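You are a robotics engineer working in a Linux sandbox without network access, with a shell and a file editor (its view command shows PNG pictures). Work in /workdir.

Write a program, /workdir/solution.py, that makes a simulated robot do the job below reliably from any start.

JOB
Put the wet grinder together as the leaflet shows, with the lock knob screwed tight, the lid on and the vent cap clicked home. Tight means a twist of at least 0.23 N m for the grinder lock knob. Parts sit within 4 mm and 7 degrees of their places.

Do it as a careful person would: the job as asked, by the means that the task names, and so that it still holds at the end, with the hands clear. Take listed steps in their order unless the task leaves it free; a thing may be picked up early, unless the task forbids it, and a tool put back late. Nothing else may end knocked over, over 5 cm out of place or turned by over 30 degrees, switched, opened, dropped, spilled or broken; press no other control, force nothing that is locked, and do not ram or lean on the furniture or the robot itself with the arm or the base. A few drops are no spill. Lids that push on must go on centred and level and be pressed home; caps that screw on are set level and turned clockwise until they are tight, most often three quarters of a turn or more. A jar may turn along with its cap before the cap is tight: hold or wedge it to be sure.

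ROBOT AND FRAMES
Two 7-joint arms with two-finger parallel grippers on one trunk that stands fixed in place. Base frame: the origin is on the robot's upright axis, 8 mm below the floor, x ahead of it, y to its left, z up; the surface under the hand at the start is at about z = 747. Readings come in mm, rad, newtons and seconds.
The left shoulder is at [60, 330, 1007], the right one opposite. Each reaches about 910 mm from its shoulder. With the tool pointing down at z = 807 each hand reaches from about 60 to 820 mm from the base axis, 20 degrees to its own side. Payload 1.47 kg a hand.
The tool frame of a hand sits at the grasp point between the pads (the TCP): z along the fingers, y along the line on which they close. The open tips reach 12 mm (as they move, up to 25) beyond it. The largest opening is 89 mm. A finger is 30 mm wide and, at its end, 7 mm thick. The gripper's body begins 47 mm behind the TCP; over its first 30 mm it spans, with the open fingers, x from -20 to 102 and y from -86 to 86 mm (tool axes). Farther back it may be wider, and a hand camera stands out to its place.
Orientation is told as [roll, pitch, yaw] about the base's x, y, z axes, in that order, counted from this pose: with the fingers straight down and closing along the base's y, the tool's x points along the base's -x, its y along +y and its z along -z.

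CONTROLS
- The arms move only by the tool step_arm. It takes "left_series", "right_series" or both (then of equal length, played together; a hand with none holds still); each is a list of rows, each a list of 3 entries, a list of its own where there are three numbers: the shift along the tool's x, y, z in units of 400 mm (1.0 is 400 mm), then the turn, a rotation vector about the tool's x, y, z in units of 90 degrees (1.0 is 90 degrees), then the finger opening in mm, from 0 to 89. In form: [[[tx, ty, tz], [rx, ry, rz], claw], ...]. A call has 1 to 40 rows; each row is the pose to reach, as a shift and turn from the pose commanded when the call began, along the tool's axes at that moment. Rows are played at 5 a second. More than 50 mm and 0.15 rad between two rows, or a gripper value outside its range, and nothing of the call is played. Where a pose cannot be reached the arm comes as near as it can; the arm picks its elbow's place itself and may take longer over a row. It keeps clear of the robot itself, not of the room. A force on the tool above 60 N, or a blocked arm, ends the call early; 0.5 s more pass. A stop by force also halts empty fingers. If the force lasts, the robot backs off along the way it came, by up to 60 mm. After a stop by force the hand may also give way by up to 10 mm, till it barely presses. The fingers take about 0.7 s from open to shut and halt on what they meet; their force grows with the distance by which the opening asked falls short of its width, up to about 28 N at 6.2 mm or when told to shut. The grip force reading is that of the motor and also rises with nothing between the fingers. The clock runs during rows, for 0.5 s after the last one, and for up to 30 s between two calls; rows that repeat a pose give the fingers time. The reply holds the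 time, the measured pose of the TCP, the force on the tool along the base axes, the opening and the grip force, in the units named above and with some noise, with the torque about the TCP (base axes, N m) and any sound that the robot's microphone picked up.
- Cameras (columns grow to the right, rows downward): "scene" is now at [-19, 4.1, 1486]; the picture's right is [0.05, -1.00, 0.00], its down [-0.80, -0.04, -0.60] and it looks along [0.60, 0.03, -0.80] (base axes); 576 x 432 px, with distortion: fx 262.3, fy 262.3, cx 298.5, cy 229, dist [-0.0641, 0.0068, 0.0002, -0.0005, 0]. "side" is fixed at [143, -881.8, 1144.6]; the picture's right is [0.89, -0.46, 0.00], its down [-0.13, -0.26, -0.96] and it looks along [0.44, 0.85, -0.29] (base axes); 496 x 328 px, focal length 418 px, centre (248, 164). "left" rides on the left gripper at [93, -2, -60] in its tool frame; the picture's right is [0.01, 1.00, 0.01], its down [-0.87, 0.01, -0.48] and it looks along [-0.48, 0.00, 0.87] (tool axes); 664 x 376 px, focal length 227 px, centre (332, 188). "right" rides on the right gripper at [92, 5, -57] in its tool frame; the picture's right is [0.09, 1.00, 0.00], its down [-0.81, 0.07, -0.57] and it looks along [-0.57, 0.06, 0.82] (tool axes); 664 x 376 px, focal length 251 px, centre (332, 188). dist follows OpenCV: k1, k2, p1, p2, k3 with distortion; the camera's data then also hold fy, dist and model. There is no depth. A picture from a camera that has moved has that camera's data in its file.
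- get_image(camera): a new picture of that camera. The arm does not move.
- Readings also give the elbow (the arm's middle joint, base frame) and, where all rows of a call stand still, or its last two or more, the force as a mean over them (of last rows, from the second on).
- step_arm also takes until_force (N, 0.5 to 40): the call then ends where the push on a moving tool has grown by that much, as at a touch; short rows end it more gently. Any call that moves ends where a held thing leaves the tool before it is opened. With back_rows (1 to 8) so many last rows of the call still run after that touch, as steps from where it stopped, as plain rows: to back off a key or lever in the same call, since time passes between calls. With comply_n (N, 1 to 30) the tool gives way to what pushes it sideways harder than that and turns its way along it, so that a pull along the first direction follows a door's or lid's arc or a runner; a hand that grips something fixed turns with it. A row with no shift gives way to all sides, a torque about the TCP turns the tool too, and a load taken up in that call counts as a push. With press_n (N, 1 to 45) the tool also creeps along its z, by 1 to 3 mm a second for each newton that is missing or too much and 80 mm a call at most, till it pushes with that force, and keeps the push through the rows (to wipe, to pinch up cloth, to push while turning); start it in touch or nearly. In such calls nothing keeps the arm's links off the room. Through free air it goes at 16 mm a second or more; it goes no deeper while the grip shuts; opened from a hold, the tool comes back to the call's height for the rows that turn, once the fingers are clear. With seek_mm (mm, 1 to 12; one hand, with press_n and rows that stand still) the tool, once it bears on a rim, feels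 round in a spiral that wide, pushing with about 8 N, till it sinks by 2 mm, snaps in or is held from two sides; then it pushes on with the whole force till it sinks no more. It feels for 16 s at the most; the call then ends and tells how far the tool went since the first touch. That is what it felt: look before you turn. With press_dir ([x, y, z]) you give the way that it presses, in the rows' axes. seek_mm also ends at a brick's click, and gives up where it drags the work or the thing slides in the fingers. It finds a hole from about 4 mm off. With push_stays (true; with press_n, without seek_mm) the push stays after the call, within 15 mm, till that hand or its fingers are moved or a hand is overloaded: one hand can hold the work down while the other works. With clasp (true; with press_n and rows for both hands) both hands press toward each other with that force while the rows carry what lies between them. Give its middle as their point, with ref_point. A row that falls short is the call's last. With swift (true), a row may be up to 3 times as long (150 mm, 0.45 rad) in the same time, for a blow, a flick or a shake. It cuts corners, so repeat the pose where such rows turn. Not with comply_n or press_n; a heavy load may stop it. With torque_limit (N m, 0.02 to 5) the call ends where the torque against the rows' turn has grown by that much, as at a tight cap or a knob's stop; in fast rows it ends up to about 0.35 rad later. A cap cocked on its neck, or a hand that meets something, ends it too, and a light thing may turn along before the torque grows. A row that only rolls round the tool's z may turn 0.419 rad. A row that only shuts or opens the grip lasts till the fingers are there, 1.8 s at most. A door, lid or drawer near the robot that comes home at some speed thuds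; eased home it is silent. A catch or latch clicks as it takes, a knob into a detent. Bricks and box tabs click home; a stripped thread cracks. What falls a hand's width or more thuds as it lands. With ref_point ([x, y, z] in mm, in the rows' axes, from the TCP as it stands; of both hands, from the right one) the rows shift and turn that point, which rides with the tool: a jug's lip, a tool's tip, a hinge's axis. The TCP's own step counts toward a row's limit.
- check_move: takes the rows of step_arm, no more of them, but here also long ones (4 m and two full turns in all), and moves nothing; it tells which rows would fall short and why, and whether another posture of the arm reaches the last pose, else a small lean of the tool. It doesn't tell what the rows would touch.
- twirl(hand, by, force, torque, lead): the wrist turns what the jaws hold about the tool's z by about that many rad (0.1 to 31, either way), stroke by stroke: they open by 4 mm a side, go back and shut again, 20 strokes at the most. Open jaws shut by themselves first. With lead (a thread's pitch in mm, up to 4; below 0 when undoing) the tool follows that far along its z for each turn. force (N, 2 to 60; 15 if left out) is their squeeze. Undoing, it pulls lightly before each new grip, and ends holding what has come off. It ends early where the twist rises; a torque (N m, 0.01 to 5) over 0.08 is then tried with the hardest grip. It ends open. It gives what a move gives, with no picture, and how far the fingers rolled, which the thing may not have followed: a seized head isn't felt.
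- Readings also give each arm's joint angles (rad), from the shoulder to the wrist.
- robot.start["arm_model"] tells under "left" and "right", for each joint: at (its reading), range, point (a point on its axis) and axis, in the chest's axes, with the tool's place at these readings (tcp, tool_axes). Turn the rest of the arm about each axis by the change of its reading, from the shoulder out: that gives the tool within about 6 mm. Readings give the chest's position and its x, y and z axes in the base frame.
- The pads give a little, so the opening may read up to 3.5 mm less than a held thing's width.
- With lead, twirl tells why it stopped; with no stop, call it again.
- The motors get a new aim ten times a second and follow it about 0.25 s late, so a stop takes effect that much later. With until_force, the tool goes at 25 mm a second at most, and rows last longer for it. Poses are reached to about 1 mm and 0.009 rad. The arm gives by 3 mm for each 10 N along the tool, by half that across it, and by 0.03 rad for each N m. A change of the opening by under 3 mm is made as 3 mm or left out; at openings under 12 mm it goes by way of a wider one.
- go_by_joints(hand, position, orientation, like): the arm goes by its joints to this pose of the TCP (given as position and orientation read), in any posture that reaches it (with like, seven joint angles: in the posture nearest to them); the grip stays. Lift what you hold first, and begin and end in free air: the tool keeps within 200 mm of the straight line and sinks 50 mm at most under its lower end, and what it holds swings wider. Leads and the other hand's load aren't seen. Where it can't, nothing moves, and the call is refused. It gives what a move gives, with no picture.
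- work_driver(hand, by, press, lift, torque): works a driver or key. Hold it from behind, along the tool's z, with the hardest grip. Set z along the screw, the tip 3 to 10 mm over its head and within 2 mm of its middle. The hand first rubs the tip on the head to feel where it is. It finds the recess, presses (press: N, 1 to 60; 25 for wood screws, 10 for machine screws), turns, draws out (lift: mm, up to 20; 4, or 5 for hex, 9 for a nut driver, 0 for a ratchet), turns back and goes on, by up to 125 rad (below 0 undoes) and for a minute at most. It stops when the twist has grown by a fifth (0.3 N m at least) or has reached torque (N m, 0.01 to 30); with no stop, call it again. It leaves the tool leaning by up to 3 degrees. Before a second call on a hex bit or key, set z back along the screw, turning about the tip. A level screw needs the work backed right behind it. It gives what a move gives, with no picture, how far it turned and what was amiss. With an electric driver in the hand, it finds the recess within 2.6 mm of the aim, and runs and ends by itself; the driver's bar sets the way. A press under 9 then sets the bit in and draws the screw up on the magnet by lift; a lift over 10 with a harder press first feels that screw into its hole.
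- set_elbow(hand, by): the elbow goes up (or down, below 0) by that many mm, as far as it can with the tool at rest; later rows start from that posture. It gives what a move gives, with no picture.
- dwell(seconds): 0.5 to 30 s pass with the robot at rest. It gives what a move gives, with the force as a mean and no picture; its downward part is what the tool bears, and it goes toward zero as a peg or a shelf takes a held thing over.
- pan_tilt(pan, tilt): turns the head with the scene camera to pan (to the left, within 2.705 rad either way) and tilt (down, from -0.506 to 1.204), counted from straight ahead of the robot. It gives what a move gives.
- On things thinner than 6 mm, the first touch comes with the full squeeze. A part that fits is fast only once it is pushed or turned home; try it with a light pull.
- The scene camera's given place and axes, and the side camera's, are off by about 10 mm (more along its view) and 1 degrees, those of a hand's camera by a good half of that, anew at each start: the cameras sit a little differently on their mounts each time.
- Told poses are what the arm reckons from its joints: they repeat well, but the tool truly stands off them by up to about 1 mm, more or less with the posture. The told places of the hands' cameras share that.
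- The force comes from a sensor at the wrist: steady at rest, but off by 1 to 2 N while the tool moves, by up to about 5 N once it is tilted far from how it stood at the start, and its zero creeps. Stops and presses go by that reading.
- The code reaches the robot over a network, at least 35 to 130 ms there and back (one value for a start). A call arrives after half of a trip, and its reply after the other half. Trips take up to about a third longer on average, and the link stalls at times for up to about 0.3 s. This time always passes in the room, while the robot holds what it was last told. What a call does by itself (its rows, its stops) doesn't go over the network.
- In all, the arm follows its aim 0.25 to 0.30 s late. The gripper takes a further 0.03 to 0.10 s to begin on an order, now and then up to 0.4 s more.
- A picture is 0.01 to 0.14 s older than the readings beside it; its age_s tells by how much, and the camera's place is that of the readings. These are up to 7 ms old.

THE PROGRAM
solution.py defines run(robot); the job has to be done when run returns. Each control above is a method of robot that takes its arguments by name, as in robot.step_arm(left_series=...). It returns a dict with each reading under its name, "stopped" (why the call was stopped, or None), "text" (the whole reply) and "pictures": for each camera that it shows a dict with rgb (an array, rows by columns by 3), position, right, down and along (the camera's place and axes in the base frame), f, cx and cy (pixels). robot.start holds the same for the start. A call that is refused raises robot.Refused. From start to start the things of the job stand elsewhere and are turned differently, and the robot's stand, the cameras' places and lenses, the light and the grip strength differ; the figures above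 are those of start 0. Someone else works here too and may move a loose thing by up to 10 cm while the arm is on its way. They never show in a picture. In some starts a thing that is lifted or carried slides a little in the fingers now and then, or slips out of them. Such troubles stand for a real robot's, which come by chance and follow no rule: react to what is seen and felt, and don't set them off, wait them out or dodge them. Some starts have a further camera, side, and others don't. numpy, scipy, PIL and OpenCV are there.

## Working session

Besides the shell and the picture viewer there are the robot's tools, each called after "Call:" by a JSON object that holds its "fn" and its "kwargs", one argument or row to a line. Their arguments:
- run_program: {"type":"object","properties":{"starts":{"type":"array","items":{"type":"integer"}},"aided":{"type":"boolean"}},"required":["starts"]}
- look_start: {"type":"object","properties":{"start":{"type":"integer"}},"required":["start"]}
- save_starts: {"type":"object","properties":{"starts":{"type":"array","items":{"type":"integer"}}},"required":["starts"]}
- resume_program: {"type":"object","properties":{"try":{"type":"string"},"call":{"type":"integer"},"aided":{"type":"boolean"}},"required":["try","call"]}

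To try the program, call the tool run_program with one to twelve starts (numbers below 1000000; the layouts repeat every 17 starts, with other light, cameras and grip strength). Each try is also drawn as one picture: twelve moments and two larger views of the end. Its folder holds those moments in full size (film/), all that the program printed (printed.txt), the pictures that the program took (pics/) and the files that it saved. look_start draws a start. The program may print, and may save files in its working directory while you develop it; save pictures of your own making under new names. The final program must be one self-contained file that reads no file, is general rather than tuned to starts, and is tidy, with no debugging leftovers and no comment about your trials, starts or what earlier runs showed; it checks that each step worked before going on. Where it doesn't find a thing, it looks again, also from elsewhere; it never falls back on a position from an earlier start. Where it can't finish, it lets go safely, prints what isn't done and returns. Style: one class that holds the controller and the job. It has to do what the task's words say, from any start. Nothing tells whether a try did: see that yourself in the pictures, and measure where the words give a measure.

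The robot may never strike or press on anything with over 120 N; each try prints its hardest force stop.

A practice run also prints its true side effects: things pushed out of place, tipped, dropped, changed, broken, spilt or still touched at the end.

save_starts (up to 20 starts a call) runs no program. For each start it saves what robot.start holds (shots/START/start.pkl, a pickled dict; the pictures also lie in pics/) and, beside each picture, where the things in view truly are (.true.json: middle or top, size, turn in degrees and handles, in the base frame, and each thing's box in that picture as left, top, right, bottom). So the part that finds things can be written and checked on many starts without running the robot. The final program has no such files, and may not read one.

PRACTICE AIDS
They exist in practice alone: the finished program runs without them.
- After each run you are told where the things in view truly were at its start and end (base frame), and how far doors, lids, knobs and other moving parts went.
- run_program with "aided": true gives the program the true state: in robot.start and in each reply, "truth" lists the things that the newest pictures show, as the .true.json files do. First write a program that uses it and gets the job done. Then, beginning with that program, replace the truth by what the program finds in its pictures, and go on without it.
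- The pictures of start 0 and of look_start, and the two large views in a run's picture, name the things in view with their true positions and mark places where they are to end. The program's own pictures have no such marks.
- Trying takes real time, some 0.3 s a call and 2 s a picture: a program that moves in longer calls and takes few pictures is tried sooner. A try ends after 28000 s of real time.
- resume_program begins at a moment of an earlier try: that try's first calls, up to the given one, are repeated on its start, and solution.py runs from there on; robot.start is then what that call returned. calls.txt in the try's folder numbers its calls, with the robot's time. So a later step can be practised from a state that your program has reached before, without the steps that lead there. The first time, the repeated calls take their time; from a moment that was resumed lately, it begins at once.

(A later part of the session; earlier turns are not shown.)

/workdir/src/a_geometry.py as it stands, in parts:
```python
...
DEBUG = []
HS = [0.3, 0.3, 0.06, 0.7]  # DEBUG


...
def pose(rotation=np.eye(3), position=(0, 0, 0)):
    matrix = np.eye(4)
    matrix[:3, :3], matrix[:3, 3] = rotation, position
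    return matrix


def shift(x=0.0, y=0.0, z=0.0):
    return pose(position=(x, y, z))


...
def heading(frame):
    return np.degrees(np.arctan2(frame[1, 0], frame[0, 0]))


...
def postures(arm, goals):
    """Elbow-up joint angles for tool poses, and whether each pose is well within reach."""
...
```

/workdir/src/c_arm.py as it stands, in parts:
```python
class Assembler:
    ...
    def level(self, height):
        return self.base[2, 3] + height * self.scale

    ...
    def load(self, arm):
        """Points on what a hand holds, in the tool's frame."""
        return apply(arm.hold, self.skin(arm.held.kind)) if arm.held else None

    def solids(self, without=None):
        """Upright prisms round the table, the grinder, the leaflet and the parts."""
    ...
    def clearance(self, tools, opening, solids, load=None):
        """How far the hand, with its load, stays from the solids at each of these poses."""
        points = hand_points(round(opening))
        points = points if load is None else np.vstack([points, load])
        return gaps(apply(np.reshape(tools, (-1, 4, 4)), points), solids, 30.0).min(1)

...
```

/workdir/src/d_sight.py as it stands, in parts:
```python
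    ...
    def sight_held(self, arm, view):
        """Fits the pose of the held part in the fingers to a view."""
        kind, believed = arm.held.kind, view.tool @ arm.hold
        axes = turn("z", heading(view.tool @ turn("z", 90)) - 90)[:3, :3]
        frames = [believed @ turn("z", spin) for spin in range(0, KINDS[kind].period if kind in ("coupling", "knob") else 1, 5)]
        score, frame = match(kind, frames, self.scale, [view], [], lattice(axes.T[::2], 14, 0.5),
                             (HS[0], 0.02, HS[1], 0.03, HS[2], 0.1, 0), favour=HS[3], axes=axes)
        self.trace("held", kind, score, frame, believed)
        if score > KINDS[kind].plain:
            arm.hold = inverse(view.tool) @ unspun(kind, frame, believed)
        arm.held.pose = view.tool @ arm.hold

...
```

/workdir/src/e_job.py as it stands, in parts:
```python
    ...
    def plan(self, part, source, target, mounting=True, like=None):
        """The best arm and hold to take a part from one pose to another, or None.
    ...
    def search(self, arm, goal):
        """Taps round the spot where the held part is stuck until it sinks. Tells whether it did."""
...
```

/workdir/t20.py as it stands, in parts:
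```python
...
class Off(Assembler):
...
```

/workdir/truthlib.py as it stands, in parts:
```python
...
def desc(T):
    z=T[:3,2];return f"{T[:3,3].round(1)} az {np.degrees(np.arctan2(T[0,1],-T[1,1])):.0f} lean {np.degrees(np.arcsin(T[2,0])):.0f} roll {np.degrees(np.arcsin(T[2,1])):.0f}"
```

```bash
cd /workdir && cat > ed.py <<'E'
def sub(f,a,b,n=1):
    f={'a':'src/a_geometry.py','b':'src/b_vision.py','c':'src/c_arm.py','d':'src/d_sight.py','e':'src/e_job.py'}.get(f,f)
    s=open(f).read();assert s.count(a)>=1,(f,a);open(f,'w').write(s.replace(a,b) if n==0 else s.replace(a,b,n))
def method(f,name,new):
    import re
    f={'a':'src/a_geometry.py','b':'src/b_vision.py','c':'src/c_arm.py','d':'src/d_sight.py','e':'src/e_job.py'}.get(f,f)
    s=open(f).read();m=re.search(r'^( *)def '+name+r'\(.*\n(?:\1 .*\n|\n(?=\1 ))*',s,re.M);assert m,name
    open(f,'w').write(s[:m.start()]+new+s[m.end():])
E
python - <<'E'
from ed import *
sub('d','(HS[0], 0.02, HS[1], 0.03, HS[2], 0.1, 0), favour=HS[3]','(0.3, 0.02, 0.3, 0.03, 0.3, 0.1, 0), favour=0.7')
sub('a','\nHS = [0.3, 0.3, 0.06, 0.7]  # DEBUG','')
E
python build.py; cat > t24.py <<'E'
from t20 import *
A=Off(R);A.base,A.scale,A.parts,A.arms=pickle.load(open('runs/024_start4/state290.pkl','rb'))
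seat=A.seat('stone',90)
for part in [p for p in A.parts if p.kind=='stone']:
    p=A.plan(part,part.pose,seat);print(part.pose[:3,3],heading(part.pose),p.arm.name,p.cost,p.hold.side,p.hold.lean,desc(p.take.tool),desc(p.give.tool))
    g=shift(z=50)@p.take.tool;print(postures(p.arm,g),A.clearance(g,89,A.solids()),[ (a.name,desc(a.aim),a.claw,postures(a,a.aim)[0]) for a in A.arms.values()])
    for h in (110,170,230,290,350):
        s=shift(z=A.level(h)-g[2,3])@g;print(h,postures(p.arm,s),A.clearance(s,89,A.solids()))
E
python t24.py; ./lg.sh 024_start4 '^286 ' '^314 ' 90
```

```text
[450.59 102.98 771.69] 94.66752052626553 left 1.1008851629699483 0 0 [451.4 108.1 783. ] az 95 lean 0 roll -6 [614.1  62.  881.5] az -85 lean 0 roll 0
(array([[0.47, 0.19, 0.02, 2.21, 0.07, 0.83, 2.1 ]]), array([ True])) [19.27] [('left', '[535.3  66.1 950.5] az -29 lean 42 roll 0', 89.0, array([[ 0.47, -0.02,  0.04,  2.48,  0.01, -0.05, -0.01]])), ('right', '[ 330. -500. 1090.] az -30 lean 20 roll 0', 89.0, array([[-0.49, -0.84, -0.06,  2.48, -0.04,  1.16,  0.  ]]))]
110 (array([[0.47, 0.16, 0.03, 2.19, 0.07, 0.88, 2.1 ]]), array([ True])) [23.87]
170 (array([[0.45, 0.06, 0.04, 2.12, 0.06, 1.05, 2.11]]), array([ True])) [30.]
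230 (array([[0.44, 0.  , 0.04, 2.01, 0.06, 1.22, 2.12]]), array([ True])) [30.]
290 (array([[ 0.44, -0.03,  0.05,  1.87,  0.06,  1.39,  2.13]]), array([ True])) [30.]
350 (array([[ 0.44, -0.02,  0.05,  1.69,  0.06,  1.56,  2.13]]), array([ True])) [30.]
[458.65  12.6  771.69] -84.85857344092076 right 1.6677097257355942 0 0 [456.8   7.4 782.8] az -85 lean -0 roll -12 [614.1  62.  881.5] az -85 lean 0 roll 0
(array([[ 0.75,  0.26, -0.02,  2.18, -0.23,  0.54,  2.41]]), array([ True])) [6.05] [('left', '[535.3  66.1 950.5] az -29 lean 42 roll 0', 89.0, array([[ 0.47, -0.02,  0.04,  2.48,  0.01, -0.05, -0.01]])), ('right', '[ 330. -500. 1090.] az -30 lean 20 roll 0', 89.0, array([[-0.49, -0.84, -0.06,  2.48, -0.04,  1.16,  0.  ]]))]
110 (array([[ 0.74,  0.22, -0.  ,  2.17, -0.23,  0.59,  2.4 ]]), array([ True])) [12.86]
170 (array([[ 0.71,  0.12,  0.04,  2.11, -0.19,  0.75,  2.36]]), array([ True])) [20.16]
230 (array([[ 0.69,  0.05,  0.06,  2.02, -0.17,  0.91,  2.32]]), array([ True])) [30.]
290 (array([[ 0.69,  0.01,  0.07,  1.89, -0.15,  1.08,  2.3 ]]), array([ True])) [30.]
350 (array([[ 0.69,  0.01,  0.07,  1.73, -0.14,  1.25,  2.27]]), array([ True])) [30.]
286 424.9 go_by l [535.1 65.9 971.6] az -29 42 -0 F [0.3,1.0,-0.2] [-0.08,0.01,-0.11] o 61
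287 425.8 go_by l [535.6 65.8 950.4] az -29 42 -0 F [0.3,0.8,0.0] [-0.05,0.03,-0.1] o 61.9
288 427.1 l [535.6 65.8 950.3] az -29 42 -0 F [0.3,0.8,0.2] [-0.04,0.05,-0.1] o 88.8 0.0 
## 290 p36 base base 0.45 [-0.1 0.2 0. ] t 0.0
## 290 p36 seated holder 0.36 [ -0.1 -0.1 138.3] t 0.1 moved [-0.1 -0.2 1.4] err [0.6 1.3 
== 290 stone 90 sim 428.2 real 690 calls 632
## 290 SETBACK the left hand has no free way
291 432.7 go_by l [427.7 89.2 965.1] az -69 27 -0 F [0.4,0.5,0.2] [-0.03,0.04,-0.05] o 88.
294 438.1 go_by l [313.2 34.5 924.4] az -9 47 -0 F [0.4,1.0,0.5] [-0.06,0.08,-0.15] o 88.8
297 442.1 go_by l [ 443.5 24.8 1018.5] az -38 12 -0 F [0.1,0.5,-0.2] [-0.07,-0.01,-0.02] o
## 299 p39 base base 0.59 [-0.6 0. 0. ] t 0.0
## 299 p39 find w0.76 next[(0.6,0.08)] stone 0.21 [-158.7 6.6 33.8] t 89.0 err [0.1 0.7 1.
300 452.7 go_by l [ 330.2 499.9 1089.8] az 30 20 0 F [0.0,0.7,0.2] [-0.09,0.01,-0.03] o 88
## 300 SETBACK the right hand has no free way
301 455.3 go_by l [428.5 89. 964.9] az -69 27 -0 F [-0.1,0.9,0.4] [-0.07,-0.02,-0.03] o 88
304 460.6 go_by l [313.4 34.7 924.5] az -9 47 -0 F [0.2,0.8,0.5] [-0.03,0.07,-0.11] o 88.8
307 464.8 go_by l [ 443.2 24.8 1019.1] az -39 12 -0 F [0.2,0.8,0.3] [-0.09,0.02,-0.02] o 8
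## 309 p42 base base 0.58 [0.2 0.1 0. ] t 0.0
## 309 p42 find w0.76 next[(0.6,0.08)] stone 0.2 [-158.9 6.5 33.6] t 90.1 err [0.1 0.7 1.3
310 476.1 go_by l [ 330.6 500.4 1089.8] az 30 20 0 F [0.7,0.6,0.1] [-0.09,0.08,-0.01] o 88
311 478.9 go_by r [ 450.5 -41.3 1031.1] az 15 30 -0 F [-0.4,-0.6,0.0] [0.08,-0.06,0.04] o 
312 482.4 go_by r [454.7 14.8 837.6] az 95 10 12 F [-0.9,-0.8,0.1] [0.11,-0.14,-0.01] o 88
## 314 p43 sight stone 0.21 [-158.1 6.6 33.6] t 90.1 err [0.8 0.9 1.3] tilt 90 yaw -84.9 -
315 484.8 r [455.5 14.2 812.8] az 95 10 12 F [-0.2,-0.8,-0.3] [0.12,-0.05,0.02] o 75.9 0.0
## 317 p44 sight stone 0.21 [-158.3 6.9 33.5] t 90.1 err [0.7 1.2 1.2] tilt 90 yaw -84.3 -
318 487.6 r [455.9 14.6 791.6] az 96 10 12 F [0.2,-0.5,0.1] [0.07,0.02,0.02] o 75.9 0.0 u3
319 488.6 r [455.5 14.8 787.7] az 96 10 12 F [-0.6,-0.8,0.2] [0.11,-0.1,-0.01] o 75.9 0.0 
320 490.1 r [455.1 14.7 787.5] az 96 10 12 F [-1.6,-1.0,0.0] [0.14,-0.01,0.02] o 61.9 26.5
321 491.1 r [455.4 14.9 801.2] az 96 10 12 F [0.0,-0.6,-3.8] [0.1,-0.01,0.01] o 61.9 26.5 
322 492.2 r [455.2 14.9 842.2] az 96 10 12 F [-0.3,-0.8,-3.1] [0.11,-0.06,0.0] o 61.9 26.8
## 322 stone lifted [-158.7 6.7 88. ] err [0.3 0.9 0.9] tilt 90 yaw -171.0
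323 493.3 go_by r [455.7 14.9 911.1] az 96 10 12 F [-0.4,-0.9,-3.4] [0.12,-0.08,0.0] o 61.
324 494.6 go_by r [ 455.2 14.8 1031.4] az 96 10 12 F [-0.3,-0.8,-3.1] [0.1,-0.04,0.0] o 61
325 496.4 go_by r [ 616.3 34.6 1006.9] az 95 10 0 F [-1.7,-0.2,3.9] [0.01,-0.04,-0.04] o 6
## 327 p45 held stone 0.09 [ 0.3 13.9 251.9] t 0.3 moved [-0.2 2.1 0. ] err [-0.6 2.5 1.3]
## 327 p45 base base 0.6 [-0. -0.5 0. ] t 0.0
## 327 p45 sight holder 0.33 [ 0.1 -0.6 136.9] t 0.0 err [ 0.5 0.5 -1.1] tilt 0 yaw 95.1 -
328 499.2 r [ 613.4 67.5 1002.6] az 95 10 0 F [-0.5,-0.4,-2.7] [0.04,-0.09,-0.02] o 61.9 2
329 500.6 r [612.9 68. 972.7] az 95 10 0 F [-0.2,-0.9,-2.9] [0.1,-0.04,-0.02] o 61.9 26.0 
## 329 stone hover [ -0.1 45.8 217.8] err [0.1 0.8 1.1] tilt 91 yaw -173.0
330 503.0 r [613.1 67.9 928.8] az 95 10 0 F [-0.3,-0.9,-3.5] [0.13,-0.06,-0.02] o 61.9 26.
331 504.6 r [613.1 68.4 921.7] az 95 10 0 F [-0.6,-0.7,-3.1] [0.09,-0.09,-0.03] o 61.9 26.
332 506.6 r [613. 68. 889.5] az 95 10 0 F [-0.4,-0.4,-3.2] [0.05,-0.07,-0.02] o 61.9 26.1 
## 332 stone lowered True 6.0/6 r az 95 10 0 [ -0. 45.7 134.9] err [0.2 0.8 0.9] tilt 91 y
333 507.9 r [613. 68. 889.5] az 95 10 0 F [-0.3,-0.6,-0.3] [0.1,-0.06,-0.02] o 68.3 0.0 
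334 509.3 r [613.1 67.9 909.6] az 95 10 0 F [-0.5,-0.5,-0.5] [0.09,-0.09,-0.03] o 68.3 0.1
335 510.7 r [612.8 67.8 958.9] az 95 10 0 F [-0.3,-0.6,-0.1] [0.08,-0.06,-0.02] o 68.3 0.1
== 335 stone -90 sim 510.7 real 778 calls 700
336 514.0 go_by r [447.7 106.4 971.6] az 95 0 12 F [-0.1,-0.5,0.2] [0.07,-0.01,0.01] o 68.
337 515.1 go_by r [447.3 106.9 832.4] az 95 -0 12 F [-0.5,-0.5,-0.2] [0.09,-0.07,0.01] o 6
## 339 p46 sight stone 0.18 [-158. 95.8 31. ] t 0.0 err [ 0.9 -0.5 -1.3] tilt 90 yaw 95.6 
340 517.5 r [447.9 105.6 807.3] az 96 0 12 F [-0.1,-0.8,0.0] [0.11,-0.03,0.02] o 76.4 0.1 
## 342 p47 sight stone 0.18 [-158. 95.7 31. ] t 0.0 err [ 0.9 -0.6 -1.3] tilt 90 yaw 95.0 
343 520.4 r [448.3 106.2 786.3] az 95 0 12 F [-0.5,-0.9,0.3] [0.12,-0.07,0.02] o 76.4 0.0 
344 521.5 r [448.3 106.2 782.8] az 95 0 12 F [-0.6,-0.8,-0.2] [0.11,-0.11,0.02] o 76.4 0.0
345 522.9 r [447.9 106.3 782.8] az 95 0 12 F [-1.7,-0.7,-0.3] [0.19,-0.09,0.03] o 61.6 24.
346 523.9 r [448.3 105.8 797. ] az 95 0 12 F [-0.3,-0.6,-3.3] [0.12,-0.04,0.01] o 61.6 24.
347 525.1 r [447.4 105.7 836.7] az 95 -0 12 F [-0.1,-1.0,-3.5] [0.17,-0.02,0.03] o 61.6 24
## 347 stone lifted [-158.8 95.3 84.8] err [ 0.2 -0.1 -1.4] tilt 90 yaw 5.0
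348 526.7 go_by r [ 448. 106.1 1091.1] az 95 -0 12 F [-0.6,-0.6,-3.5] [0.11,-0.1,0.01] o 6
349 528.0 go_by r [ 623.9 -57.4 1000.3] az 95 -0 0 F [-0.8,-0.7,-3.5] [0.12,-0.11,0.0] o 6
## 351 p48 held stone 0.22 [ 0.1 -81.7 248. ] t 0.2 moved [-0. 0.6 -0. ] err [-0.2 0.5 -1.
## 351 p48 base base 0.53 [-0.1 -1.6 0. ] t 0.0
## 351 p48 sight holder 0.41 [ 0.4 0.1 136.9] t 0.0 err [ 0.8 -0.3 -1.1] tilt 0 yaw 94.5 -
352 530.6 r [ 620.8 -23.3 1000.7] az 95 -0 0 F [-0.1,-1.3,-3.3] [0.23,-0.03,-0.01] o 61.6 
353 532.0 r [621.2 -23.6 970.1] az 95 -0 0 F [-0.3,-0.7,-3.5] [0.13,-0.04,-0.01] o 61.6 24
## 353 stone hover [ -0.1 -46.6 217.5] err [ 0.6 -0. -1.2] tilt 90 yaw 5.0
354 534.4 r [621.2 -23.6 926.6] az 95 -0 0 F [-0.3,-0.4,-3.0] [0.09,-0.05,-0.01] o 61.6 23
355 536.0 r [620.4 -22.9 920.1] az 95 -0 0 F [-0.4,0.1,-2.7] [0.17,-0.07,-0.01] o 61.6 24.
356 538.3 r [620.8 -23. 888.2] az 95 -0 0 F [-0.1,0.8,-3.7] [0.08,-0.05,-0.02] o 61.6 24.1
## 356 stone lowered True 6.7/0 r az 95 -0 0 [ -0.4 -46. 135.9] err [ 0.2 0.6 -2.1] tilt 9
357 539.9 r [620.9 -23. 889.1] az 95 -0 0 F [-0.5,-0.6,0.0] [0.09,-0.08,-0.01] o 68.0 0.1 
358 541.3 r [620.9 -23.4 909.3] az 95 -0 0 F [0.1,-0.8,-0.5] [0.11,0.0,0.0] o 68.0 0.1 u6 
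359 542.7 r [621.2 -23.6 958.5] az 95 -0 0 F [-0.1,-0.4,-0.6] [0.06,-0.02,0.0] o 68.0 0.2 
== 359 wiper 0 sim 542.7 real 829 calls 749
360 545.3 go_by r [ 329.4 -500.1 1089.7] az -30 20 0 F [-0.5,-0.1,-0.3] [0.01,-0.1,0.01] o
361 548.6 go_by l [461.5 -64.3 971.4] az -164 10 0 F [-0.2,0.6,0.1] [-0.08,-0.04,0.02] o 8
362 549.8 go_by l [461.3 -63.6 856.6] az -164 10 0 F [0.1,0.7,0.5] [-0.09,-0.02,0.03] o 88
## 364 p49 sight wiper 0.48 [-161.6 -64.7 31.5] t 0.0 err [-0.1 1.3 -1.8] tilt 0 yaw 14.8 
365 552.2 l [461. -60.9 832.3] az -165 10 -0 F [-0.1,0.2,0.5] [-0.04,-0.05,0.01] o 18.8 0.
## 367 p50 sight wiper 0.49 [-161.5 -64.7 31.5] t 0.0 err [ 0. 1.3 -1.8] tilt 0 yaw 14.9 -
368 555.2 l [461.3 -61.5 811.1] az -165 10 -0 F [0.1,0.5,0.3] [-0.07,-0.02,0.02] o 18.8 0.
369 557.2 l [460.3 -61.3 807.8] az -165 10 -0 F [-0.2,0.5,0.6] [-0.07,-0.05,0.02] o 18.8 0
370 558.6 l [460.2 -61.3 807.8] az -165 10 -0 F [-0.3,0.5,0.6] [-0.07,-0.06,0.02] o 11.2 2
371 559.5 l [460.2 -61.5 821.5] az -165 10 -0 F [0.1,0.2,0.0] [-0.03,-0.01,0.01] o 11.2 28
372 560.5 l [460.4 -60.5 861.1] az -165 10 0 F [0.2,0.6,-0.3] [-0.08,0.01,0.01] o 11.2 27.
## 372 wiper lifted [-161.6 -64.1 85.1] err [-0.2 0.9 -2. ] tilt 0 yaw -165.0
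373 564.8 go_by l [ 450. 39.9 1031.9] az -15 30 0 F [0.0,0.2,-0.1] [-0.01,0.0,-0.04] o 11.
374 566.8 go_by l [ 632.9 19.9 1026.5] az 5 10 0 F [-0.1,1.0,2.3] [-0.11,0.06,-0.03] o 11.
## 376 p51 held wiper 0.27 [ 12.4 -0.3 250.1] t 0.3 moved [-1.6 -0.1 -0. ] err [-1.1 0.4 -
## 376 p51 base base 0.59 [ 0.4 1.8 -0. ] t 0.0
## 376 p51 sight holder 0.39 [ 0.3 0.5 136.9] t 0.0 err [-0.1 0.9 -1.1] tilt 0 yaw 95.2 -8
377 569.8 l [ 669.2 25.3 1025. ] az 5 10 -0 F [0.1,0.1,0.1] [-0.02,0.0,0.0] o 11.2 27.8 
378 571.2 l [669.4 25.5 996. ] az 5 10 -0 F [0.2,0.5,0.2] [-0.07,0.02,-0.02] o 11.2 28.3 
## 378 wiper hover [ 48.8 0.5 219.6] err [-0.6 1.3 -1.1] tilt 0 yaw 5.0
379 573.2 l [669.3 25.3 963.5] az 5 10 -0 F [0.2,0.3,0.1] [-0.04,0.03,-0.02] o 11.2 28.4 u
380 574.8 l [669.3 25.5 956.6] az 5 10 -0 F [0.1,0.2,0.2] [-0.02,0.01,-0.01] o 11.2 28.1 u
381 577.2 l [669.4 25.8 912.2] az 5 10 -0 F [-0.1,0.8,0.4] [-0.1,-0.01,-0.02] o 11.2 27.7 
382 578.7 l [669.4 25.5 909.7] az 5 10 -0 F [0.0,0.7,1.0] [-0.1,0.03,-0.02] o 11.2 27.8 u3
## 382 wiper lowered True 1.0/0 l az 5 10 0 [ 48.8 0.5 133.6] err [-0.7 0.3 -1.4] tilt 0 y
383 580.1 l [669.4 25.5 909.8] az 5 10 -0 F [0.2,0.5,0.5] [-0.06,0.02,-0.01] o 17.9 0.0 
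384 581.5 l [668.9 25.7 929.6] az 5 10 -0 F [0.1,0.5,0.1] [-0.06,0.0,-0.03] o 17.9 0.1 u6 
385 582.7 l [669. 25.9 959.9] az 5 10 -0 F [0.1,0.4,0.1] [-0.05,0.02,-0.02] o 17.9 0.1 
386 585.0 go_by l [ 553.6 82. 1091.7] az -26 52 0 F [0.3,0.6,0.3] [0.0,0.04,-0.11] o 17.9 
387 586.2 go_by l [554. 81.7 963.3] az -26 52 -0 F [0.2,0.6,0.4] [0.01,0.06,-0.11] o 17.9 
388 588.0 l [553.5 81.4 963.5] az -27 52 0 F [0.2,0.5,0.4] [0.01,0.05,-0.1] o 88.8 0.1 
## 390 p52 base base 0.47 [0.2 0.1 0. ] t 0.0
## 390 p52 seated wiper 0.41 [ 48.7 0.5 133.4] t 0.0 moved [-0. -0. 0.8] err [ 0.5 1.4 -0.
== 390 wiper 180 sim 589.0 real 895 calls 813
391 592.2 go_by l [ 329.3 500.4 1090.4] az 30 20 0 F [0.3,0.5,0.2] [-0.08,0.05,-0.02] o 88
392 594.1 go_by r [ 464.8 -109.2 856.7] az 14 10 0 F [-0.1,-0.5,0.0] [0.06,-0.03,0.01] o 6
## 394 p53 sight wiper 0.48 [-155. -115.7 31.5] t 0.0 err [ 0.5 0. -1.8] tilt 0 yaw 13.2 -
395 596.5 r [ 464.5 -111.4 832.3] az 13 10 0 F [-0.2,-0.7,-0.2] [0.1,-0.05,0.0] o 18.8 0.1
## 397 p54 sight wiper 0.4 [-155.1 -115.3 31.5] t 0.0 err [ 0.3 0.4 -1.8] tilt 0 yaw 12.8 
398 599.4 r [ 464.9 -110.6 811. ] az 13 10 0 F [-0.3,-0.5,-0.4] [0.08,-0.08,0.0] o 18.8 0.
399 600.6 r [ 465. -110.8 806.5] az 13 10 0 F [0.0,-0.7,0.0] [0.1,-0.01,0.01] o 18.8 0.1 u
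400 602.1 r [ 465.1 -110.8 807.5] az 13 10 0 F [0.3,-0.7,-0.2] [0.11,0.02,0.01] o 11.2 28.
401 603.1 r [ 464.8 -110.6 821.3] az 13 10 0 F [-0.2,-0.6,-0.7] [0.09,-0.06,0.0] o 11.2 28
402 604.1 r [ 464.1 -110.6 861.8] az 13 10 0 F [-0.2,-0.7,-0.2] [0.11,-0.04,0.01] o 11.2 2
## 402 wiper lifted [-156. -115.3 85.8] err [ 0.4 0.3 -1.4] tilt 1 yaw -167.0
403 605.3 go_by r [ 464.5 -110.8 971.6] az 13 10 0 F [-0.4,-0.4,-0.4] [0.06,-0.07,0.0] o 1
404 606.8 go_by r [ 526.4 13.1 1026.1] az 5 10 0 F [-0.2,-0.5,-0.2] [0.08,-0.05,0.0] o 11.
## 406 p55 held wiper 0.32 [-82.7 0.4 249.1] t 0.1 moved [ 0.6 0.1 -0. ] err [ 1.2 -0.5 -1
## 406 p55 base base 0.54 [-1.8 -0.9 0. ] t 0.0
## 406 p55 sight holder 0.43 [ 0.8 0.1 136.9] t 0.0 err [-1.1 -0.3 -1.1] tilt 0 yaw 94.9 -
407 609.4 r [ 559.9 14.4 1025.7] az 5 10 0 F [-0.2,-0.5,-0.6] [0.07,-0.06,0.0] o 11.2 28.0
408 610.8 r [559.1 14.6 995.5] az 5 10 0 F [-0.1,-0.3,-0.2] [0.04,-0.03,0.0] o 11.2 27.8 
## 408 wiper hover [-47.9 0.2 219.1] err [ 1.3 -0.7 -1.6] tilt 0 yaw -175.0
409 612.7 r [559.3 14.9 963.3] az 5 10 0 F [-0.4,-0.6,-0.4] [0.08,-0.08,0.01] o 11.2 27.5 
410 614.3 r [559.7 14.5 956.6] az 5 10 0 F [0.7,-0.3,0.3] [0.05,-0.13,0.0] o 11.2 27.8 u3 
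411 615.7 r [559.8 14.5 945.6] az 5 10 0 F [0.9,-0.6,-0.8] [0.12,-0.09,0.02] o 11.2 28.0 u
412 616.7 r [559.8 14.3 944. ] az 5 10 0 F [2.5,-0.2,0.1] [0.08,-0.16,0.02] o 11.2 27.7 
413 617.5 r [559.8 14.3 944. ] az 5 10 0 F [2.5,-0.1,-0.1] [0.08,-0.17,0.02] o 11.2 27.6 
414 618.8 r [559.7 14.3 933.1] az 5 10 0 F [1.3,-0.5,-1.0] [0.09,-0.08,0.01] o 11.2 27.7 u
415 619.8 r [559.7 14.5 932.2] az 5 10 0 F [0.6,-0.4,-0.8] [0.07,-0.03,0.01] o 11.2 27.7 
416 621.8 r [559.7 14.6 927.7] az 5 10 -0 F [0.2,-0.6,-0.5] [0.1,-0.04,0.01] o 11.2 28.0 
417 622.6 r [559.6 14.6 928.6] az 5 10 -0 F [0.4,-0.6,-0.7] [0.09,0.01,0.01] o 11.2 27.9 
418 624.0 r [559.7 14.4 913. ] az 5 10 -0 F [2.6,-0.1,0.3] [0.06,-0.07,0.02] o 11.2 27.5 u
419 625.5 r [559.8 14.8 910. ] az 5 10 -0 F [0.4,-0.6,0.5] [0.04,-0.03,0.0] o 11.2 27.9 u3
## 419 wiper lowered True 1.3/0 r az 5 10 0 [-47.1 0.5 133.9] err [ 1. -0.2 -1.1] tilt 1 y
420 627.0 r [558.7 14.9 910. ] az 5 10 -0 F [-0.1,-0.6,-0.7] [0.08,-0.05,0.01] o 17.9 0.2 
421 628.4 r [559.4 15. 930.3] az 5 10 -0 F [0.1,0.0,-0.6] [0.0,-0.02,-0.02] o 17.9 0.1 u6 
422 629.5 r [559.4 14.6 959.4] az 5 10 -0 F [0.1,-0.7,-0.4] [0.09,-0.01,0.01] o 17.9 0.1 
423 631.8 go_by r [ 480.9 -44.2 1031.6] az 34 52 0 F [0.0,-0.6,-0.5] [0.09,-0.08,0.05] o 1
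424 633.0 go_by r [481.8 -43.8 929.1] az 34 52 0 F [-0.1,-0.6,-0.6] [0.08,-0.08,0.05] o 17
425 634.8 r [481.6 -43.8 928.9] az 34 52 0 F [0.0,-0.7,-0.3] [0.08,-0.05,0.07] o 88.8 0.0 
## 427 p56 base base 0.46 [ 1.2 -0. -0. ] t 0.0
## 427 p56 seated wiper 0.29 [-47.6 0.4 132.6] t 0.0 moved [-0. 0.1 0. ] err [ 1.7 -0.3 -1
== 427 keeper 0 sim 635.9 real 999 calls 915
428 637.9 go_by r [481.5 -44.2 971.5] az 34 52 0 F [-0.4,-0.2,-0.4] [0.05,-0.09,0.01] o 88
429 641.2 go_by r [ 509.9 -279.6 818.5] az 104 30 -0 F [-0.4,0.1,-0.3] [-0.01,-0.06,-0.02]
## 431 p57 sight keeper 0.53 [-132.9 -284.6 5.2] t 0.0 err [ 0. 0.3 -2.2] tilt 0
432 643.6 r [ 510.1 -278.6 793.5] az 104 30 0 F [-0.2,-0.4,-0.4] [0.08,-0.04,-0.03] o 68.9
## 434 p58 sight keeper 0.01 [-134.9 -283.6 5.2] t 0.0 err [ 26. -85.9 -2.2] tilt 0
## 434 SETBACK the keeper is not where it was
435 645.6 r [ 509.8 -278.3 803.8] az 104 30 0 F [-0.1,-0.8,-0.7] [0.16,-0.03,-0.04] o 68.9
< truncated lines 171-511 >
...88.8 0.1
## 769 p81 base base 0.61 [ 0. -0.1 0. ] t 0.0
## 769 p81 seated knob 0.16 [ 0. -0. 214.1] t 0.0 moved [ 0. -0. -3.6] err [ 0.4 0.4 -4.7]
770 1214.2 go_by r [ 612. 15.4 1009.5] az 35 28 -0 F [0.2,-1.1,-1.0] [0.18,-0.07,0.07] o 8
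771 1215.8 r [ 611.8 15.3 1009.3] az 35 28 0 F [0.0,-1.1,-0.9] [0.17,-0.09,0.06] o 42.3 0.
772 1216.6 r [ 612.1 15.7 1001. ] az 35 28 0 F [-0.1,-0.7,-0.9] [0.12,-0.09,0.04] o 42.3 0
773 1218.2 r [611.8 15.6 980.7] az 35 28 0 F [0.0,-0.8,-1.0] [0.13,-0.08,0.06] o 42.3 0.1 
774 1219.3 r [612.2 15.6 976.5] az 35 28 0 F [0.0,-1.0,-0.8] [0.14,-0.06,0.06] o 42.3 0.0 
775 1220.7 r [612.1 15.6 976.6] az 35 28 0 F [-0.6,-1.2,0.1] [0.04,0.14,0.11] o 33.6 23.2 
776 1222.1 r [612.1 15.6 976.5] az 36 28 0 F [2.0,0.4,-0.5] [0.22,-0.15,0.06] o 33.6 24.2 
## 776 knob lowered True -3.0/0 r az 35 28 -0 [ 0.1 0. 214.7] err [ 0.5 0.5 -4.1] tilt 0 y
## 776 knob range -100 90 stroke 135 [ 0.1 0. 214.7] err [ 0.5 0.5 -4.1] tilt 0 yaw -169.0
777 1222.9 r [612.1 15.6 976.5] az 36 28 0 F [-1.9,-1.9,3.3] [-0.04,0.03,0.11] o 33.6 23.4
778 1225.3 r [619.2 10.7 976.4] az 102 28 -0 F [-2.4,-3.7,4.6] [0.11,0.12,-0.38] o 33.6 24
779 1229.3 r [613.8 21.6 976.3] az -32 28 0 F [5.1,-0.9,2.8] [0.13,-0.16,0.4] o 32.8 21.6 
780 1230.1 r [613.7 21.6 976.3] az -32 28 0 F [4.6,-0.8,-0.6] [0.43,-0.38,0.48] o 32.8 27.
781 1232.3 r [613.7 21.6 976.4] az -32 28 0 F [0.0,-1.0,-0.8] [0.1,-0.07,0.06] o 42.8 0.0 
782 1236.5 r [618.8 12.7 976. ] az 103 28 -0 F [-0.4,-1.4,-0.8] [0.24,-0.07,-0.06] o 42.8 
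783 1237.7 r [618.6 13.6 976.1] az 103 28 0 F [-0.3,-0.9,-1.0] [0.18,-0.05,-0.03] o 42.8 0
784 1239.1 r [618.6 13.5 976.2] az 103 28 0 F [2.5,0.7,-0.7] [0.19,0.19,-0.04] o 33.6 27.2
785 1239.9 r [618.4 13.7 976.2] az 102 29 -0 F [0.1,-1.3,-0.5] [0.21,0.07,-0.44] o 33.6 27
786 1241.3 r [618.1 14.3 975.9] az 99 29 0 F [4.0,1.7,-0.7] [0.28,-0.19,0.3] o 33.6 27.8 
787 1242.7 r [617.4 15.1 975.6] az 95 29 1 F [-0.3,1.3,0.9] [0.12,-0.23,0.33] o 33.6 27.5 
788 1244.1 r [617.2 15.7 975.9] az 91 29 0 F [1.3,3.1,-0.7] [0.32,-0.54,0.09] o 33.3 28.4 
789 1245.4 r [617. 16.5 975.8] az 87 29 1 F [2.4,5.3,-0.3] [0.18,-0.29,0.29] o 32.8 27.9 
790 1246.8 r [616.7 16. 975.8] az 83 29 1 F [2.8,3.4,-1.1] [0.38,-0.17,0.44] o 32.8 28.2 
791 1248.6 r [616.8 16. 975.9] az 83 29 1 F [0.0,-0.8,-0.8] [0.15,-0.03,0.0] o 40.0 0.0 
792 1250.0 r [615.8 13.3 996.7] az 82 29 1 F [-0.3,-0.8,-1.0] [0.16,-0.07,-0.01] o 40.0 0.
793 1251.2 r [ 615.7 13.3 1025.8] az 82 29 1 F [0.1,-1.0,-1.4] [0.23,-0.03,0.02] o 40.0 0.
794 1253.3 go_by r [ 527.1 -36.7 1092.2] az 32 52 0 F [0.2,-0.7,-0.5] [0.11,-0.06,0.09] o 
795 1254.4 go_by r [ 527.6 -36.2 1013.4] az 32 52 0 F [0.2,-0.9,-0.7] [0.11,-0.07,0.11] o 
796 1256.0 r [ 527.6 -36.3 1013.2] az 32 52 0 F [0.2,-0.9,-0.6] [0.12,-0.07,0.1] o 88.8 0.
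## 798 p82 base base 0.61 [-0. 0. 0.] t 0.0
## 798 p82 seated knob 0.17 [ 0. 0. 214.3] t 0.0 moved [ 0. 0. -3.4] err [ 0.4 0.5 -4.4] t
799 1259.4 go_by r [ 612.2 16. 1008.8] az 35 28 0 F [-0.5,-1.1,-0.8] [0.17,-0.12,0.05] o 8
800 1261.0 r [ 612.1 15.4 1008.4] az 35 28 0 F [0.0,-1.0,-0.9] [0.15,-0.08,0.05] o 42.3 0.
801 1261.7 r [ 612.4 15.6 1001.1] az 35 28 0 F [-0.1,-1.0,-0.5] [0.14,-0.08,0.05] o 42.3 0
802 1263.3 r [611.7 15.6 981.5] az 35 28 0 F [0.1,-0.8,-0.9] [0.13,-0.06,0.06] o 42.3 0.1 
803 1264.5 r [611.4 15.8 977. ] az 35 28 0 F [-0.1,-1.1,-0.9] [0.17,-0.08,0.07] o 42.3 0.0
804 1265.9 r [611.6 15.6 977.1] az 35 28 0 F [-1.3,-2.8,0.2] [0.07,0.0,0.16] o 33.6 24.3 
805 1267.1 r [611.6 15.6 977.1] az 35 28 0 F [2.3,-0.4,-0.9] [0.19,-0.06,0.07] o 33.6 24.1
## 805 knob lowered True -2.4/0 r az 35 28 -0 [ -0.3 -0.1 215.3] err [ 0. 0.4 -3.5] tilt 0
## 805 knob range -100 90 stroke 135 [ -0.3 -0.1 215.3] err [ 0. 0.4 -3.5] tilt 0 yaw -171
806 1267.9 r [611.6 15.6 977.1] az 35 28 0 F [-0.9,-2.1,2.5] [0.09,0.09,0.12] o 33.6 23.8 
807 1270.3 r [618.2 14.7 976.5] az 102 28 -0 F [-1.8,1.3,3.0] [0.22,-0.03,-0.54] o 33.6 23
808 1274.2 r [614.3 21.2 976. ] az -32 28 -0 F [3.9,-1.5,3.1] [0.13,-0.19,0.35] o 32.8 22.
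809 1275.0 r [614.3 21.2 976.1] az -32 28 0 F [5.3,-0.8,1.6] [-0.26,-0.06,-0.14] o 32.8 27
810 1276.8 r [614.4 21.2 976.1] az -32 28 0 F [0.0,-1.1,-0.7] [0.11,-0.06,0.06] o 43.1 0.0
811 1280.9 r [618.7 12.9 977. ] az 103 28 0 F [0.1,-1.0,-1.1] [0.21,-0.02,-0.01] o 43.1 0.
812 1282.1 r [619.2 12.9 976.6] az 103 28 0 F [-0.2,-1.4,-0.9] [0.23,-0.04,-0.03] o 43.1 0
813 1283.5 r [618.7 12.7 976.7] az 103 28 -0 F [1.8,0.0,-1.1] [0.26,0.18,-0.13] o 33.6 27.
814 1284.3 r [618.5 13.1 976.7] az 102 28 -0 F [-0.4,-1.0,-0.6] [0.24,-0.09,-0.51] o 33.6 
815 1285.7 r [618.1 13.7 976.4] az 99 28 0 F [4.7,2.9,-0.8] [0.19,0.06,0.36] o 33.6 27.7 
816 1287.9 r [618.1 13.7 976.4] az 99 28 0 F [0.0,-0.7,-0.6] [0.14,-0.03,0.0] o 40.9 0.0 
817 1289.3 r [617.7 12.2 997. ] az 99 28 0 F [0.0,-0.9,-1.0] [0.18,-0.03,-0.02] o 40.9 0.0
818 1290.5 r [ 618.3 12.4 1027.2] az 99 28 0 F [-0.2,-1.0,-1.4] [0.22,-0.05,-0.04] o 40.9 
819 1292.9 go_by r [ 527. -37.2 1091.9] az 32 52 -0 F [-0.1,-0.8,-0.6] [0.09,-0.1,0.07] o 
820 1293.9 go_by r [ 527.1 -36.7 1012.6] az 32 52 -0 F [-0.5,-0.5,-0.5] [0.07,-0.12,0.02] 
821 1295.5 r [ 527.3 -36.6 1013. ] az 32 52 -0 F [0.2,-1.1,-0.3] [0.11,-0.05,0.12] o 88.8 
## 823 p83 base base 0.61 [-0.1 -0.1 0. ] t 0.0
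## 823 p83 seated knob 0.16 [ 0. 0. 214.1] t 0.0 moved [ 0. 0. -3.6] err [ 0.2 0.3 -4.7] t
824 1298.9 go_by r [ 612.2 15.6 1008.8] az 35 28 0 F [-0.1,-0.9,-0.8] [0.14,-0.09,0.06] o 
825 1300.7 r [ 612.2 15.1 1008.6] az 35 28 0 F [0.0,-1.0,-0.6] [0.14,-0.06,0.06] o 42.3 0.
826 1301.5 r [ 611.5 15.4 1001.7] az 35 28 0 F [0.2,-0.8,-0.6] [0.12,-0.05,0.05] o 42.3 0.
827 1303.1 r [611.5 15.5 980.8] az 35 28 0 F [0.1,-0.9,-0.7] [0.14,-0.06,0.06] o 42.3 0.0 
828 1304.3 r [611.6 15.5 977.2] az 35 28 0 F [0.0,-0.6,-0.7] [0.09,-0.07,0.04] o 42.3 0.1 
829 1305.7 r [611.6 15.5 977.2] az 35 28 0 F [-0.6,-1.0,-0.7] [0.13,-0.27,0.07] o 33.6 23.
830 1306.7 r [611.6 15.5 977.2] az 35 28 0 F [0.5,-0.4,0.1] [-0.01,0.05,0.06] o 33.6 23.6 
## 830 knob lowered True -2.3/0 r az 35 28 -0 [ -0.2 -0.1 215.4] err [-0. 0.2 -3.4] tilt 0
## 830 knob range -100 100 stroke 135 [ -0.2 -0.1 215.4] err [-0. 0.2 -3.4] tilt 0 yaw -17
831 1307.5 r [611.6 15.5 977.2] az 35 28 0 F [-0.6,-0.9,1.9] [0.1,-0.27,0.1] o 33.6 23.7 
832 1309.9 r [619.4 9.3 977. ] az 102 28 0 F [-2.7,-5.2,4.4] [0.13,0.05,-0.44] o 33.6 24.1
833 1313.9 r [611.4 22.7 975.6] az -32 28 0 F [1.8,-0.4,1.9] [0.01,-0.1,0.23] o 32.8 22.5 
834 1316.0 r [611.6 22.6 975.7] az -32 28 0 F [2.5,1.9,-0.6] [-0.45,0.16,-0.15] o 32.8 27.
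835 1318.2 r [611.9 22.7 976.7] az -32 28 0 F [-0.1,-1.1,-0.8] [0.1,-0.07,0.06] o 43.1 0.0
836 1322.2 r [618.1 12.8 977.2] az 103 28 0 F [-0.3,-0.7,-0.2] [0.13,-0.05,-0.04] o 43.1 0
837 1323.4 r [619.1 12.7 976.3] az 102 28 -0 F [0.3,-1.2,-0.9] [0.21,0.02,0.01] o 43.1 0.0
838 1324.8 r [618.8 12.6 976.3] az 102 28 -0 F [1.4,-0.5,-0.6] [0.14,0.41,0.02] o 33.6 28.
839 1325.6 r [618.6 12.9 976.3] az 101 28 -0 F [-3.4,-1.8,1.0] [0.2,-0.11,-0.32] o 33.6 27
840 1327.0 r [618.2 13.1 976.2] az 99 28 -0 F [2.4,1.4,-1.1] [0.31,-0.29,0.27] o 33.6 28.2
841 1328.3 r [617.7 14. 976.2] az 95 28 0 F [5.4,4.4,-0.6] [0.25,0.04,0.52] o 33.6 28.2 
842 1331.0 r [617.7 14. 976.1] az 95 28 -0 F [0.1,-0.8,-0.4] [0.12,-0.02,0.0] o 40.3 0.0 
843 1332.4 r [617.6 12.5 996.3] az 94 28 0 F [0.2,-1.1,-0.9] [0.21,0.01,0.01] o 40.9 0.0 u
844 1333.5 r [ 617.5 12.1 1026.5] az 94 28 0 F [0.2,-0.9,-1.1] [0.19,0.0,0.01] o 40.3 0.1 
845 1335.9 go_by r [ 526.8 -36.7 1091.7] az 32 52 -0 F [-0.1,-0.6,-0.5] [0.09,-0.09,0.08] 
846 1336.9 go_by r [ 526.7 -36.6 1012.4] az 32 52 -0 F [0.2,-0.6,-0.8] [0.08,-0.08,0.08] o
847 1338.5 r [ 527.7 -36.6 1013.6] az 32 52 0 F [0.4,-1.2,-0.7] [0.15,-0.07,0.14] o 88.8 0
## 849 p84 base base 0.62 [-0. -0.1 0. ] t 0.0
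## 849 p84 seated knob 0.16 [ 0. 0. 214.2] t 0.0 moved [ 0. 0. -3.5] err [ 0.2 0.3 -4.5] t
850 1342.0 go_by r [ 611.6 15.5 1008.7] az 35 28 0 F [0.6,-1.0,-1.1] [0.16,-0.02,0.08] o 8
851 1343.6 r [ 611.7 15.2 1008.9] az 35 28 0 F [0.5,-1.0,-1.3] [0.18,-0.04,0.08] o 42.0 0.
852 1344.4 r [ 612. 15.3 1001. ] az 35 28 0 F [0.4,-1.1,-0.7] [0.16,-0.01,0.07] o 42.0 0.0
853 1345.8 r [611.7 15.4 981.5] az 35 28 0 F [0.2,-0.9,-0.7] [0.13,-0.04,0.06] o 42.0 0.0 
854 1347.0 r [611.9 15.4 976.6] az 35 28 0 F [0.2,-1.0,-0.3] [0.13,-0.03,0.07] o 42.0 0.1 
855 1348.4 r [611.9 15.4 976.7] az 35 28 0 F [-1.7,-2.2,1.0] [0.03,0.03,0.16] o 33.6 24.2 
856 1349.5 r [611.9 15.4 976.7] az 35 28 0 F [1.5,0.0,-0.4] [0.23,-0.24,-0.01] o 33.6 24.3
## 856 knob lowered True -2.8/0 r az 35 28 -0 [ 0.1 -0. 214.9] err [ 0.3 0.2 -3.9] tilt 0 
## 856 knob range -100 90 stroke 135 [ 0.1 -0. 214.9] err [ 0.3 0.2 -3.9] tilt 0 yaw -171.
857 1350.3 r [611.9 15.4 976.7] az 35 28 0 F [0.9,-0.4,1.6] [0.14,-0.14,0.01] o 33.6 24.4 
858 1352.7 r [619.4 9.4 976.4] az 102 28 -0 F [-2.7,-5.8,4.7] [0.2,0.17,-0.37] o 33.6 24.5
859 1356.7 r [612.8 22.1 976.1] az -32 28 0 F [3.4,-0.4,2.8] [-0.04,-0.15,0.39] o 33.3 23.
860 1357.5 r [612.8 22.1 976.1] az -32 28 0 F [5.2,1.8,-0.7] [-0.14,-0.1,0.3] o 33.3 22.6 
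861 1359.7 r [612.8 22.2 976.1] az -32 28 0 F [0.1,-0.7,-0.5] [0.06,-0.04,0.03] o 43.1 0.1
862 1363.7 r [619. 13. 976.3] az 103 28 0 F [0.1,-0.6,-1.1] [0.17,0.01,0.0] o 43.1 0.0 
863 1364.9 r [618.5 13. 976.3] az 103 28 0 F [0.1,-1.2,-1.1] [0.23,0.0,-0.02] o 43.1 0.0 
864 1366.5 r [618.8 13. 976.4] az 103 28 0 F [-1.2,-2.3,0.8] [0.18,-0.19,0.04] o 33.6 27.9
865 1367.3 r [618.6 13.3 976.3] az 102 28 0 F [-0.8,-0.5,0.3] [0.23,0.09,-0.34] o 33.6 28.
866 1368.7 r [618.2 13.4 976.2] az 99 28 0 F [-0.1,0.2,-1.1] [0.2,-0.52,0.24] o 33.6 28.4 
867 1370.0 r [617.5 14.6 976.4] az 95 28 1 F [5.5,4.4,-0.8] [0.17,0.36,0.4] o 33.6 28.3 
868 1371.4 r [617.4 12.5 976.1] az 95 28 -0 F [0.0,-1.0,-0.7] [0.18,-0.03,-0.02] o 40.9 0.
869 1372.8 r [617.8 12.9 997.1] az 95 28 -0 F [-0.2,-1.0,-0.7] [0.18,-0.06,-0.02] o 40.9 0
870 1374.0 r [ 617.8 12.5 1027.1] az 95 28 -0 F [0.0,-0.9,-0.5] [0.16,-0.02,-0.01] o 40.9 
871 1376.3 go_by r [ 527.6 -36.8 1092. ] az 32 52 0 F [0.2,-0.9,-0.5] [0.1,-0.07,0.09] o 4
872 1377.4 go_by r [ 527.6 -36.9 1013.4] az 32 52 0 F [0.0,-0.8,-0.4] [0.07,-0.06,0.08] o 
873 1379.0 r [ 527.4 -37.1 1012.8] az 32 52 0 F [0.4,-1.1,-0.5] [0.11,-0.04,0.13] o 88.8 0
## 875 p85 base base 0.61 [-0.1 0.3 0. ] t 0.0
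## 875 p85 seated knob 0.17 [ 0. 0. 214.2] t 0.0 moved [ 0. 0. -3.5] err [ 0.1 0.6 -4.6] t
876 1382.4 go_by r [ 611.9 16.1 1009.1] az 35 28 -0 F [-0.3,-1.3,-0.6] [0.19,-0.1,0.06] o 
877 1384.0 r [ 611.8 15.7 1009.1] az 35 28 -0 F [0.2,-1.0,-0.7] [0.14,-0.04,0.07] o 42.0 0
878 1384.8 r [ 611.9 15.8 1000.9] az 35 28 -0 F [-0.2,-1.0,-0.8] [0.16,-0.11,0.05] o 42.0 
879 1386.2 r [612. 15.9 981. ] az 35 28 -0 F [0.1,-1.5,-0.6] [0.21,-0.05,0.09] o 42.0 0.0 
880 1387.3 r [612. 15.9 976.6] az 35 28 -0 F [0.2,-1.3,-0.6] [0.18,-0.04,0.08] o 42.0 0.0 
881 1388.7 r [612. 15.6 977. ] az 35 28 -0 F [-2.5,-2.5,-0.1] [0.06,-0.17,0.12] o 33.6 24.
882 1390.2 r [612. 15.6 977. ] az 35 28 0 F [1.8,0.1,-0.7] [0.1,-0.16,0.05] o 33.6 24.5 u3
## 882 knob lowered True -2.5/0 r az 35 28 -0 [ 0.3 -0.2 215.2] err [ 0.4 0.4 -3.6] tilt 0
## 882 knob range -100 90 stroke 135 [ 0.3 -0.2 215.2] err [ 0.4 0.4 -3.6] tilt 0 yaw -172
883 1391.1 r [611.9 15.6 977. ] az 35 28 0 F [-0.3,-1.3,3.0] [0.13,-0.01,0.07] o 33.6 24.7
884 1393.5 r [619.2 10.3 976.9] az 102 28 -0 F [-1.1,-4.5,3.9] [0.09,0.2,-0.34] o 33.6 24.
885 1397.6 r [612.3 22.3 976. ] az -32 28 -0 F [2.0,-1.6,2.1] [0.14,-0.24,0.24] o 33.3 23.
886 1398.4 r [612.3 22.3 976. ] az -32 28 -0 F [2.7,-0.4,-0.4] [0.28,-0.34,0.21] o 33.3 23
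887 1400.6 r [612.3 22.3 976.1] az -32 28 -0 F [-0.2,-0.9,-0.4] [0.09,-0.07,0.05] o 42.3 0
888 1404.6 r [618.6 13.4 977.5] az 103 28 0 F [-0.3,-0.8,-0.9] [0.18,-0.05,-0.04] o 42.3 0
889 1405.8 r [618.6 13.5 975.7] az 103 28 0 F [0.2,-1.0,-0.8] [0.18,0.0,0.0] o 42.3 0.0 
890 1407.4 r [618.5 13.4 975.8] az 103 28 0 F [-2.5,-3.0,1.9] [0.04,-0.01,0.19] o 33.6 28.
891 1408.2 r [618.3 13.5 975.8] az 102 28 -0 F [-1.5,-0.9,0.3] [0.24,-0.32,-0.45] o 33.6 2
892 1409.5 r [618.1 14.1 975.6] az 99 28 0 F [0.3,-0.8,1.3] [0.05,0.21,0.61] o 33.6 27.6 
893 1410.9 r [617.6 13.1 975.7] az 98 28 0 F [0.2,-1.3,-0.6] [0.21,0.0,-0.01] o 40.9 0.2 
894 1412.3 r [617.7 13.8 996. ] az 98 28 0 F [0.4,-0.5,-1.1] [0.15,0.03,0.01] o 40.9 0.0 u
895 1413.5 r [ 616.9 13.3 1025.3] az 98 28 0 F [0.0,-0.9,-0.9] [0.18,-0.02,-0.02] o 40.9 0
896 1415.9 go_by r [ 527. -36.4 1091.4] az 32 52 -0 F [-0.1,-0.5,-0.5] [0.07,-0.08,0.05] o
897 1417.0 go_by r [ 527.3 -35.9 1012.9] az 32 52 -0 F [0.2,-0.9,-0.4] [0.11,-0.05,0.11] o
898 1418.5 r [ 527.1 -37. 1012.6] az 32 52 -0 F [0.3,-0.8,-0.7] [0.11,-0.08,0.09] o 88.5 0
## 900 p86 base base 0.61 [ 0.1 -0.2 0. ] t 0.0
## 900 p86 seated knob 0.16 [ 0. 0. 214.4] t 0.0 moved [ 0. 0. -3.3] err [ 0.2 0.3 -4.4] t
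901 1421.9 go_by r [ 611.4 15.5 1008.2] az 35 28 0 F [0.1,-1.0,-1.0] [0.15,-0.04,0.07] o 8
902 1423.5 r [ 611.4 15.7 1009.2] az 35 28 0 F [0.2,-1.1,-0.7] [0.16,-0.04,0.08] o 42.0 0.
903 1424.3 r [ 611.7 15.7 1000.8] az 35 28 0 F [0.0,-0.9,-0.6] [0.14,-0.06,0.06] o 41.7 0.
904 1425.7 r [611.2 15.6 981.1] az 35 28 0 F [0.3,-1.0,-0.4] [0.13,-0.02,0.06] o 41.7 0.0 
905 1426.9 r [612. 15.6 977.2] az 35 28 0 F [0.1,-1.3,-0.6] [0.18,-0.05,0.09] o 41.7 0.2 u
906 1428.2 r [612. 15.6 977.1] az 35 28 0 F [-0.5,-1.9,-0.4] [0.11,0.12,0.12] o 33.6 25.2 
907 1429.5 r [612. 15.6 977.1] az 35 28 0 F [0.0,-1.1,-1.0] [0.23,-0.3,0.0] o 33.6 25.5 u3
## 907 knob lowered True -2.4/0 r az 35 28 -0 [ 0.3 0.1 215.3] err [ 0.4 0.4 -3.5] tilt 0 
## 907 knob range -100 90 stroke 135 [ 0.3 0.1 215.3] err [ 0.4 0.4 -3.5] tilt 0 yaw -172.
908 1430.3 r [611.9 15.6 977.1] az 35 28 0 F [-0.6,-1.8,1.7] [0.2,-0.25,0.07] o 33.6 25.4 
909 1432.9 r [619.1 9.8 977. ] az 101 28 -0 F [-2.1,-5.5,4.9] [0.14,0.21,-0.37] o 33.6 25.
910 1437.1 r [610.9 23.3 977. ] az -32 28 0 F [2.2,0.0,3.1] [0.09,0.06,0.31] o 33.3 23.8 
911 1437.9 r [611. 23.4 977. ] az -32 28 0 F [-0.2,0.6,1.2] [-0.21,0.1,0.16] o 33.3 23.6 
912 1439.7 r [611. 23.4 977. ] az -32 28 0 F [0.1,-1.1,-0.3] [0.13,-0.03,0.06] o 42.3 0.1 
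913 1443.7 r [618.1 13.6 976.8] az 103 28 -0 F [0.0,-1.1,-0.6] [0.18,-0.03,-0.02] o 42.3 0
914 1444.9 r [618.3 12.8 976.7] az 103 28 -0 F [-0.1,-0.9,-0.6] [0.16,-0.03,-0.03] o 42.3 
915 1446.3 r [618.7 12.3 977.1] az 103 28 -0 F [-0.5,-2.0,1.7] [0.25,0.47,0.12] o 33.6 27.
916 1447.1 r [618.6 12.4 977.1] az 102 29 -0 F [1.2,0.0,0.3] [0.23,0.38,-0.23] o 33.6 27.4
917 1448.5 r [618.1 13. 977.1] az 99 29 -0 F [1.5,0.4,0.7] [0.16,0.42,0.59] o 33.6 27.6 
918 1449.9 r [618.2 12. 976.9] az 99 29 -0 F [0.0,-1.0,-0.6] [0.17,-0.01,-0.01] o 40.9 0.0
919 1451.3 r [617.8 12.6 996.5] az 99 29 -0 F [0.2,-1.3,-0.5] [0.2,0.0,-0.01] o 40.9 0.1 u
920 1452.5 r [ 618.4 12.5 1026.8] az 99 29 -0 F [0.0,-0.9,-0.9] [0.18,-0.02,-0.02] o 40.9 
921 1453.3 go_by l [ 330.5 500.2 1089.9] az 30 20 -0 F [0.5,0.9,0.1] [-0.11,0.07,-0.04] o 
922 1455.8 go_by r [ 329.5 -500.1 1089.6] az -30 20 0 F [0.4,-1.0,-0.4] [0.12,0.01,0.02] o
```

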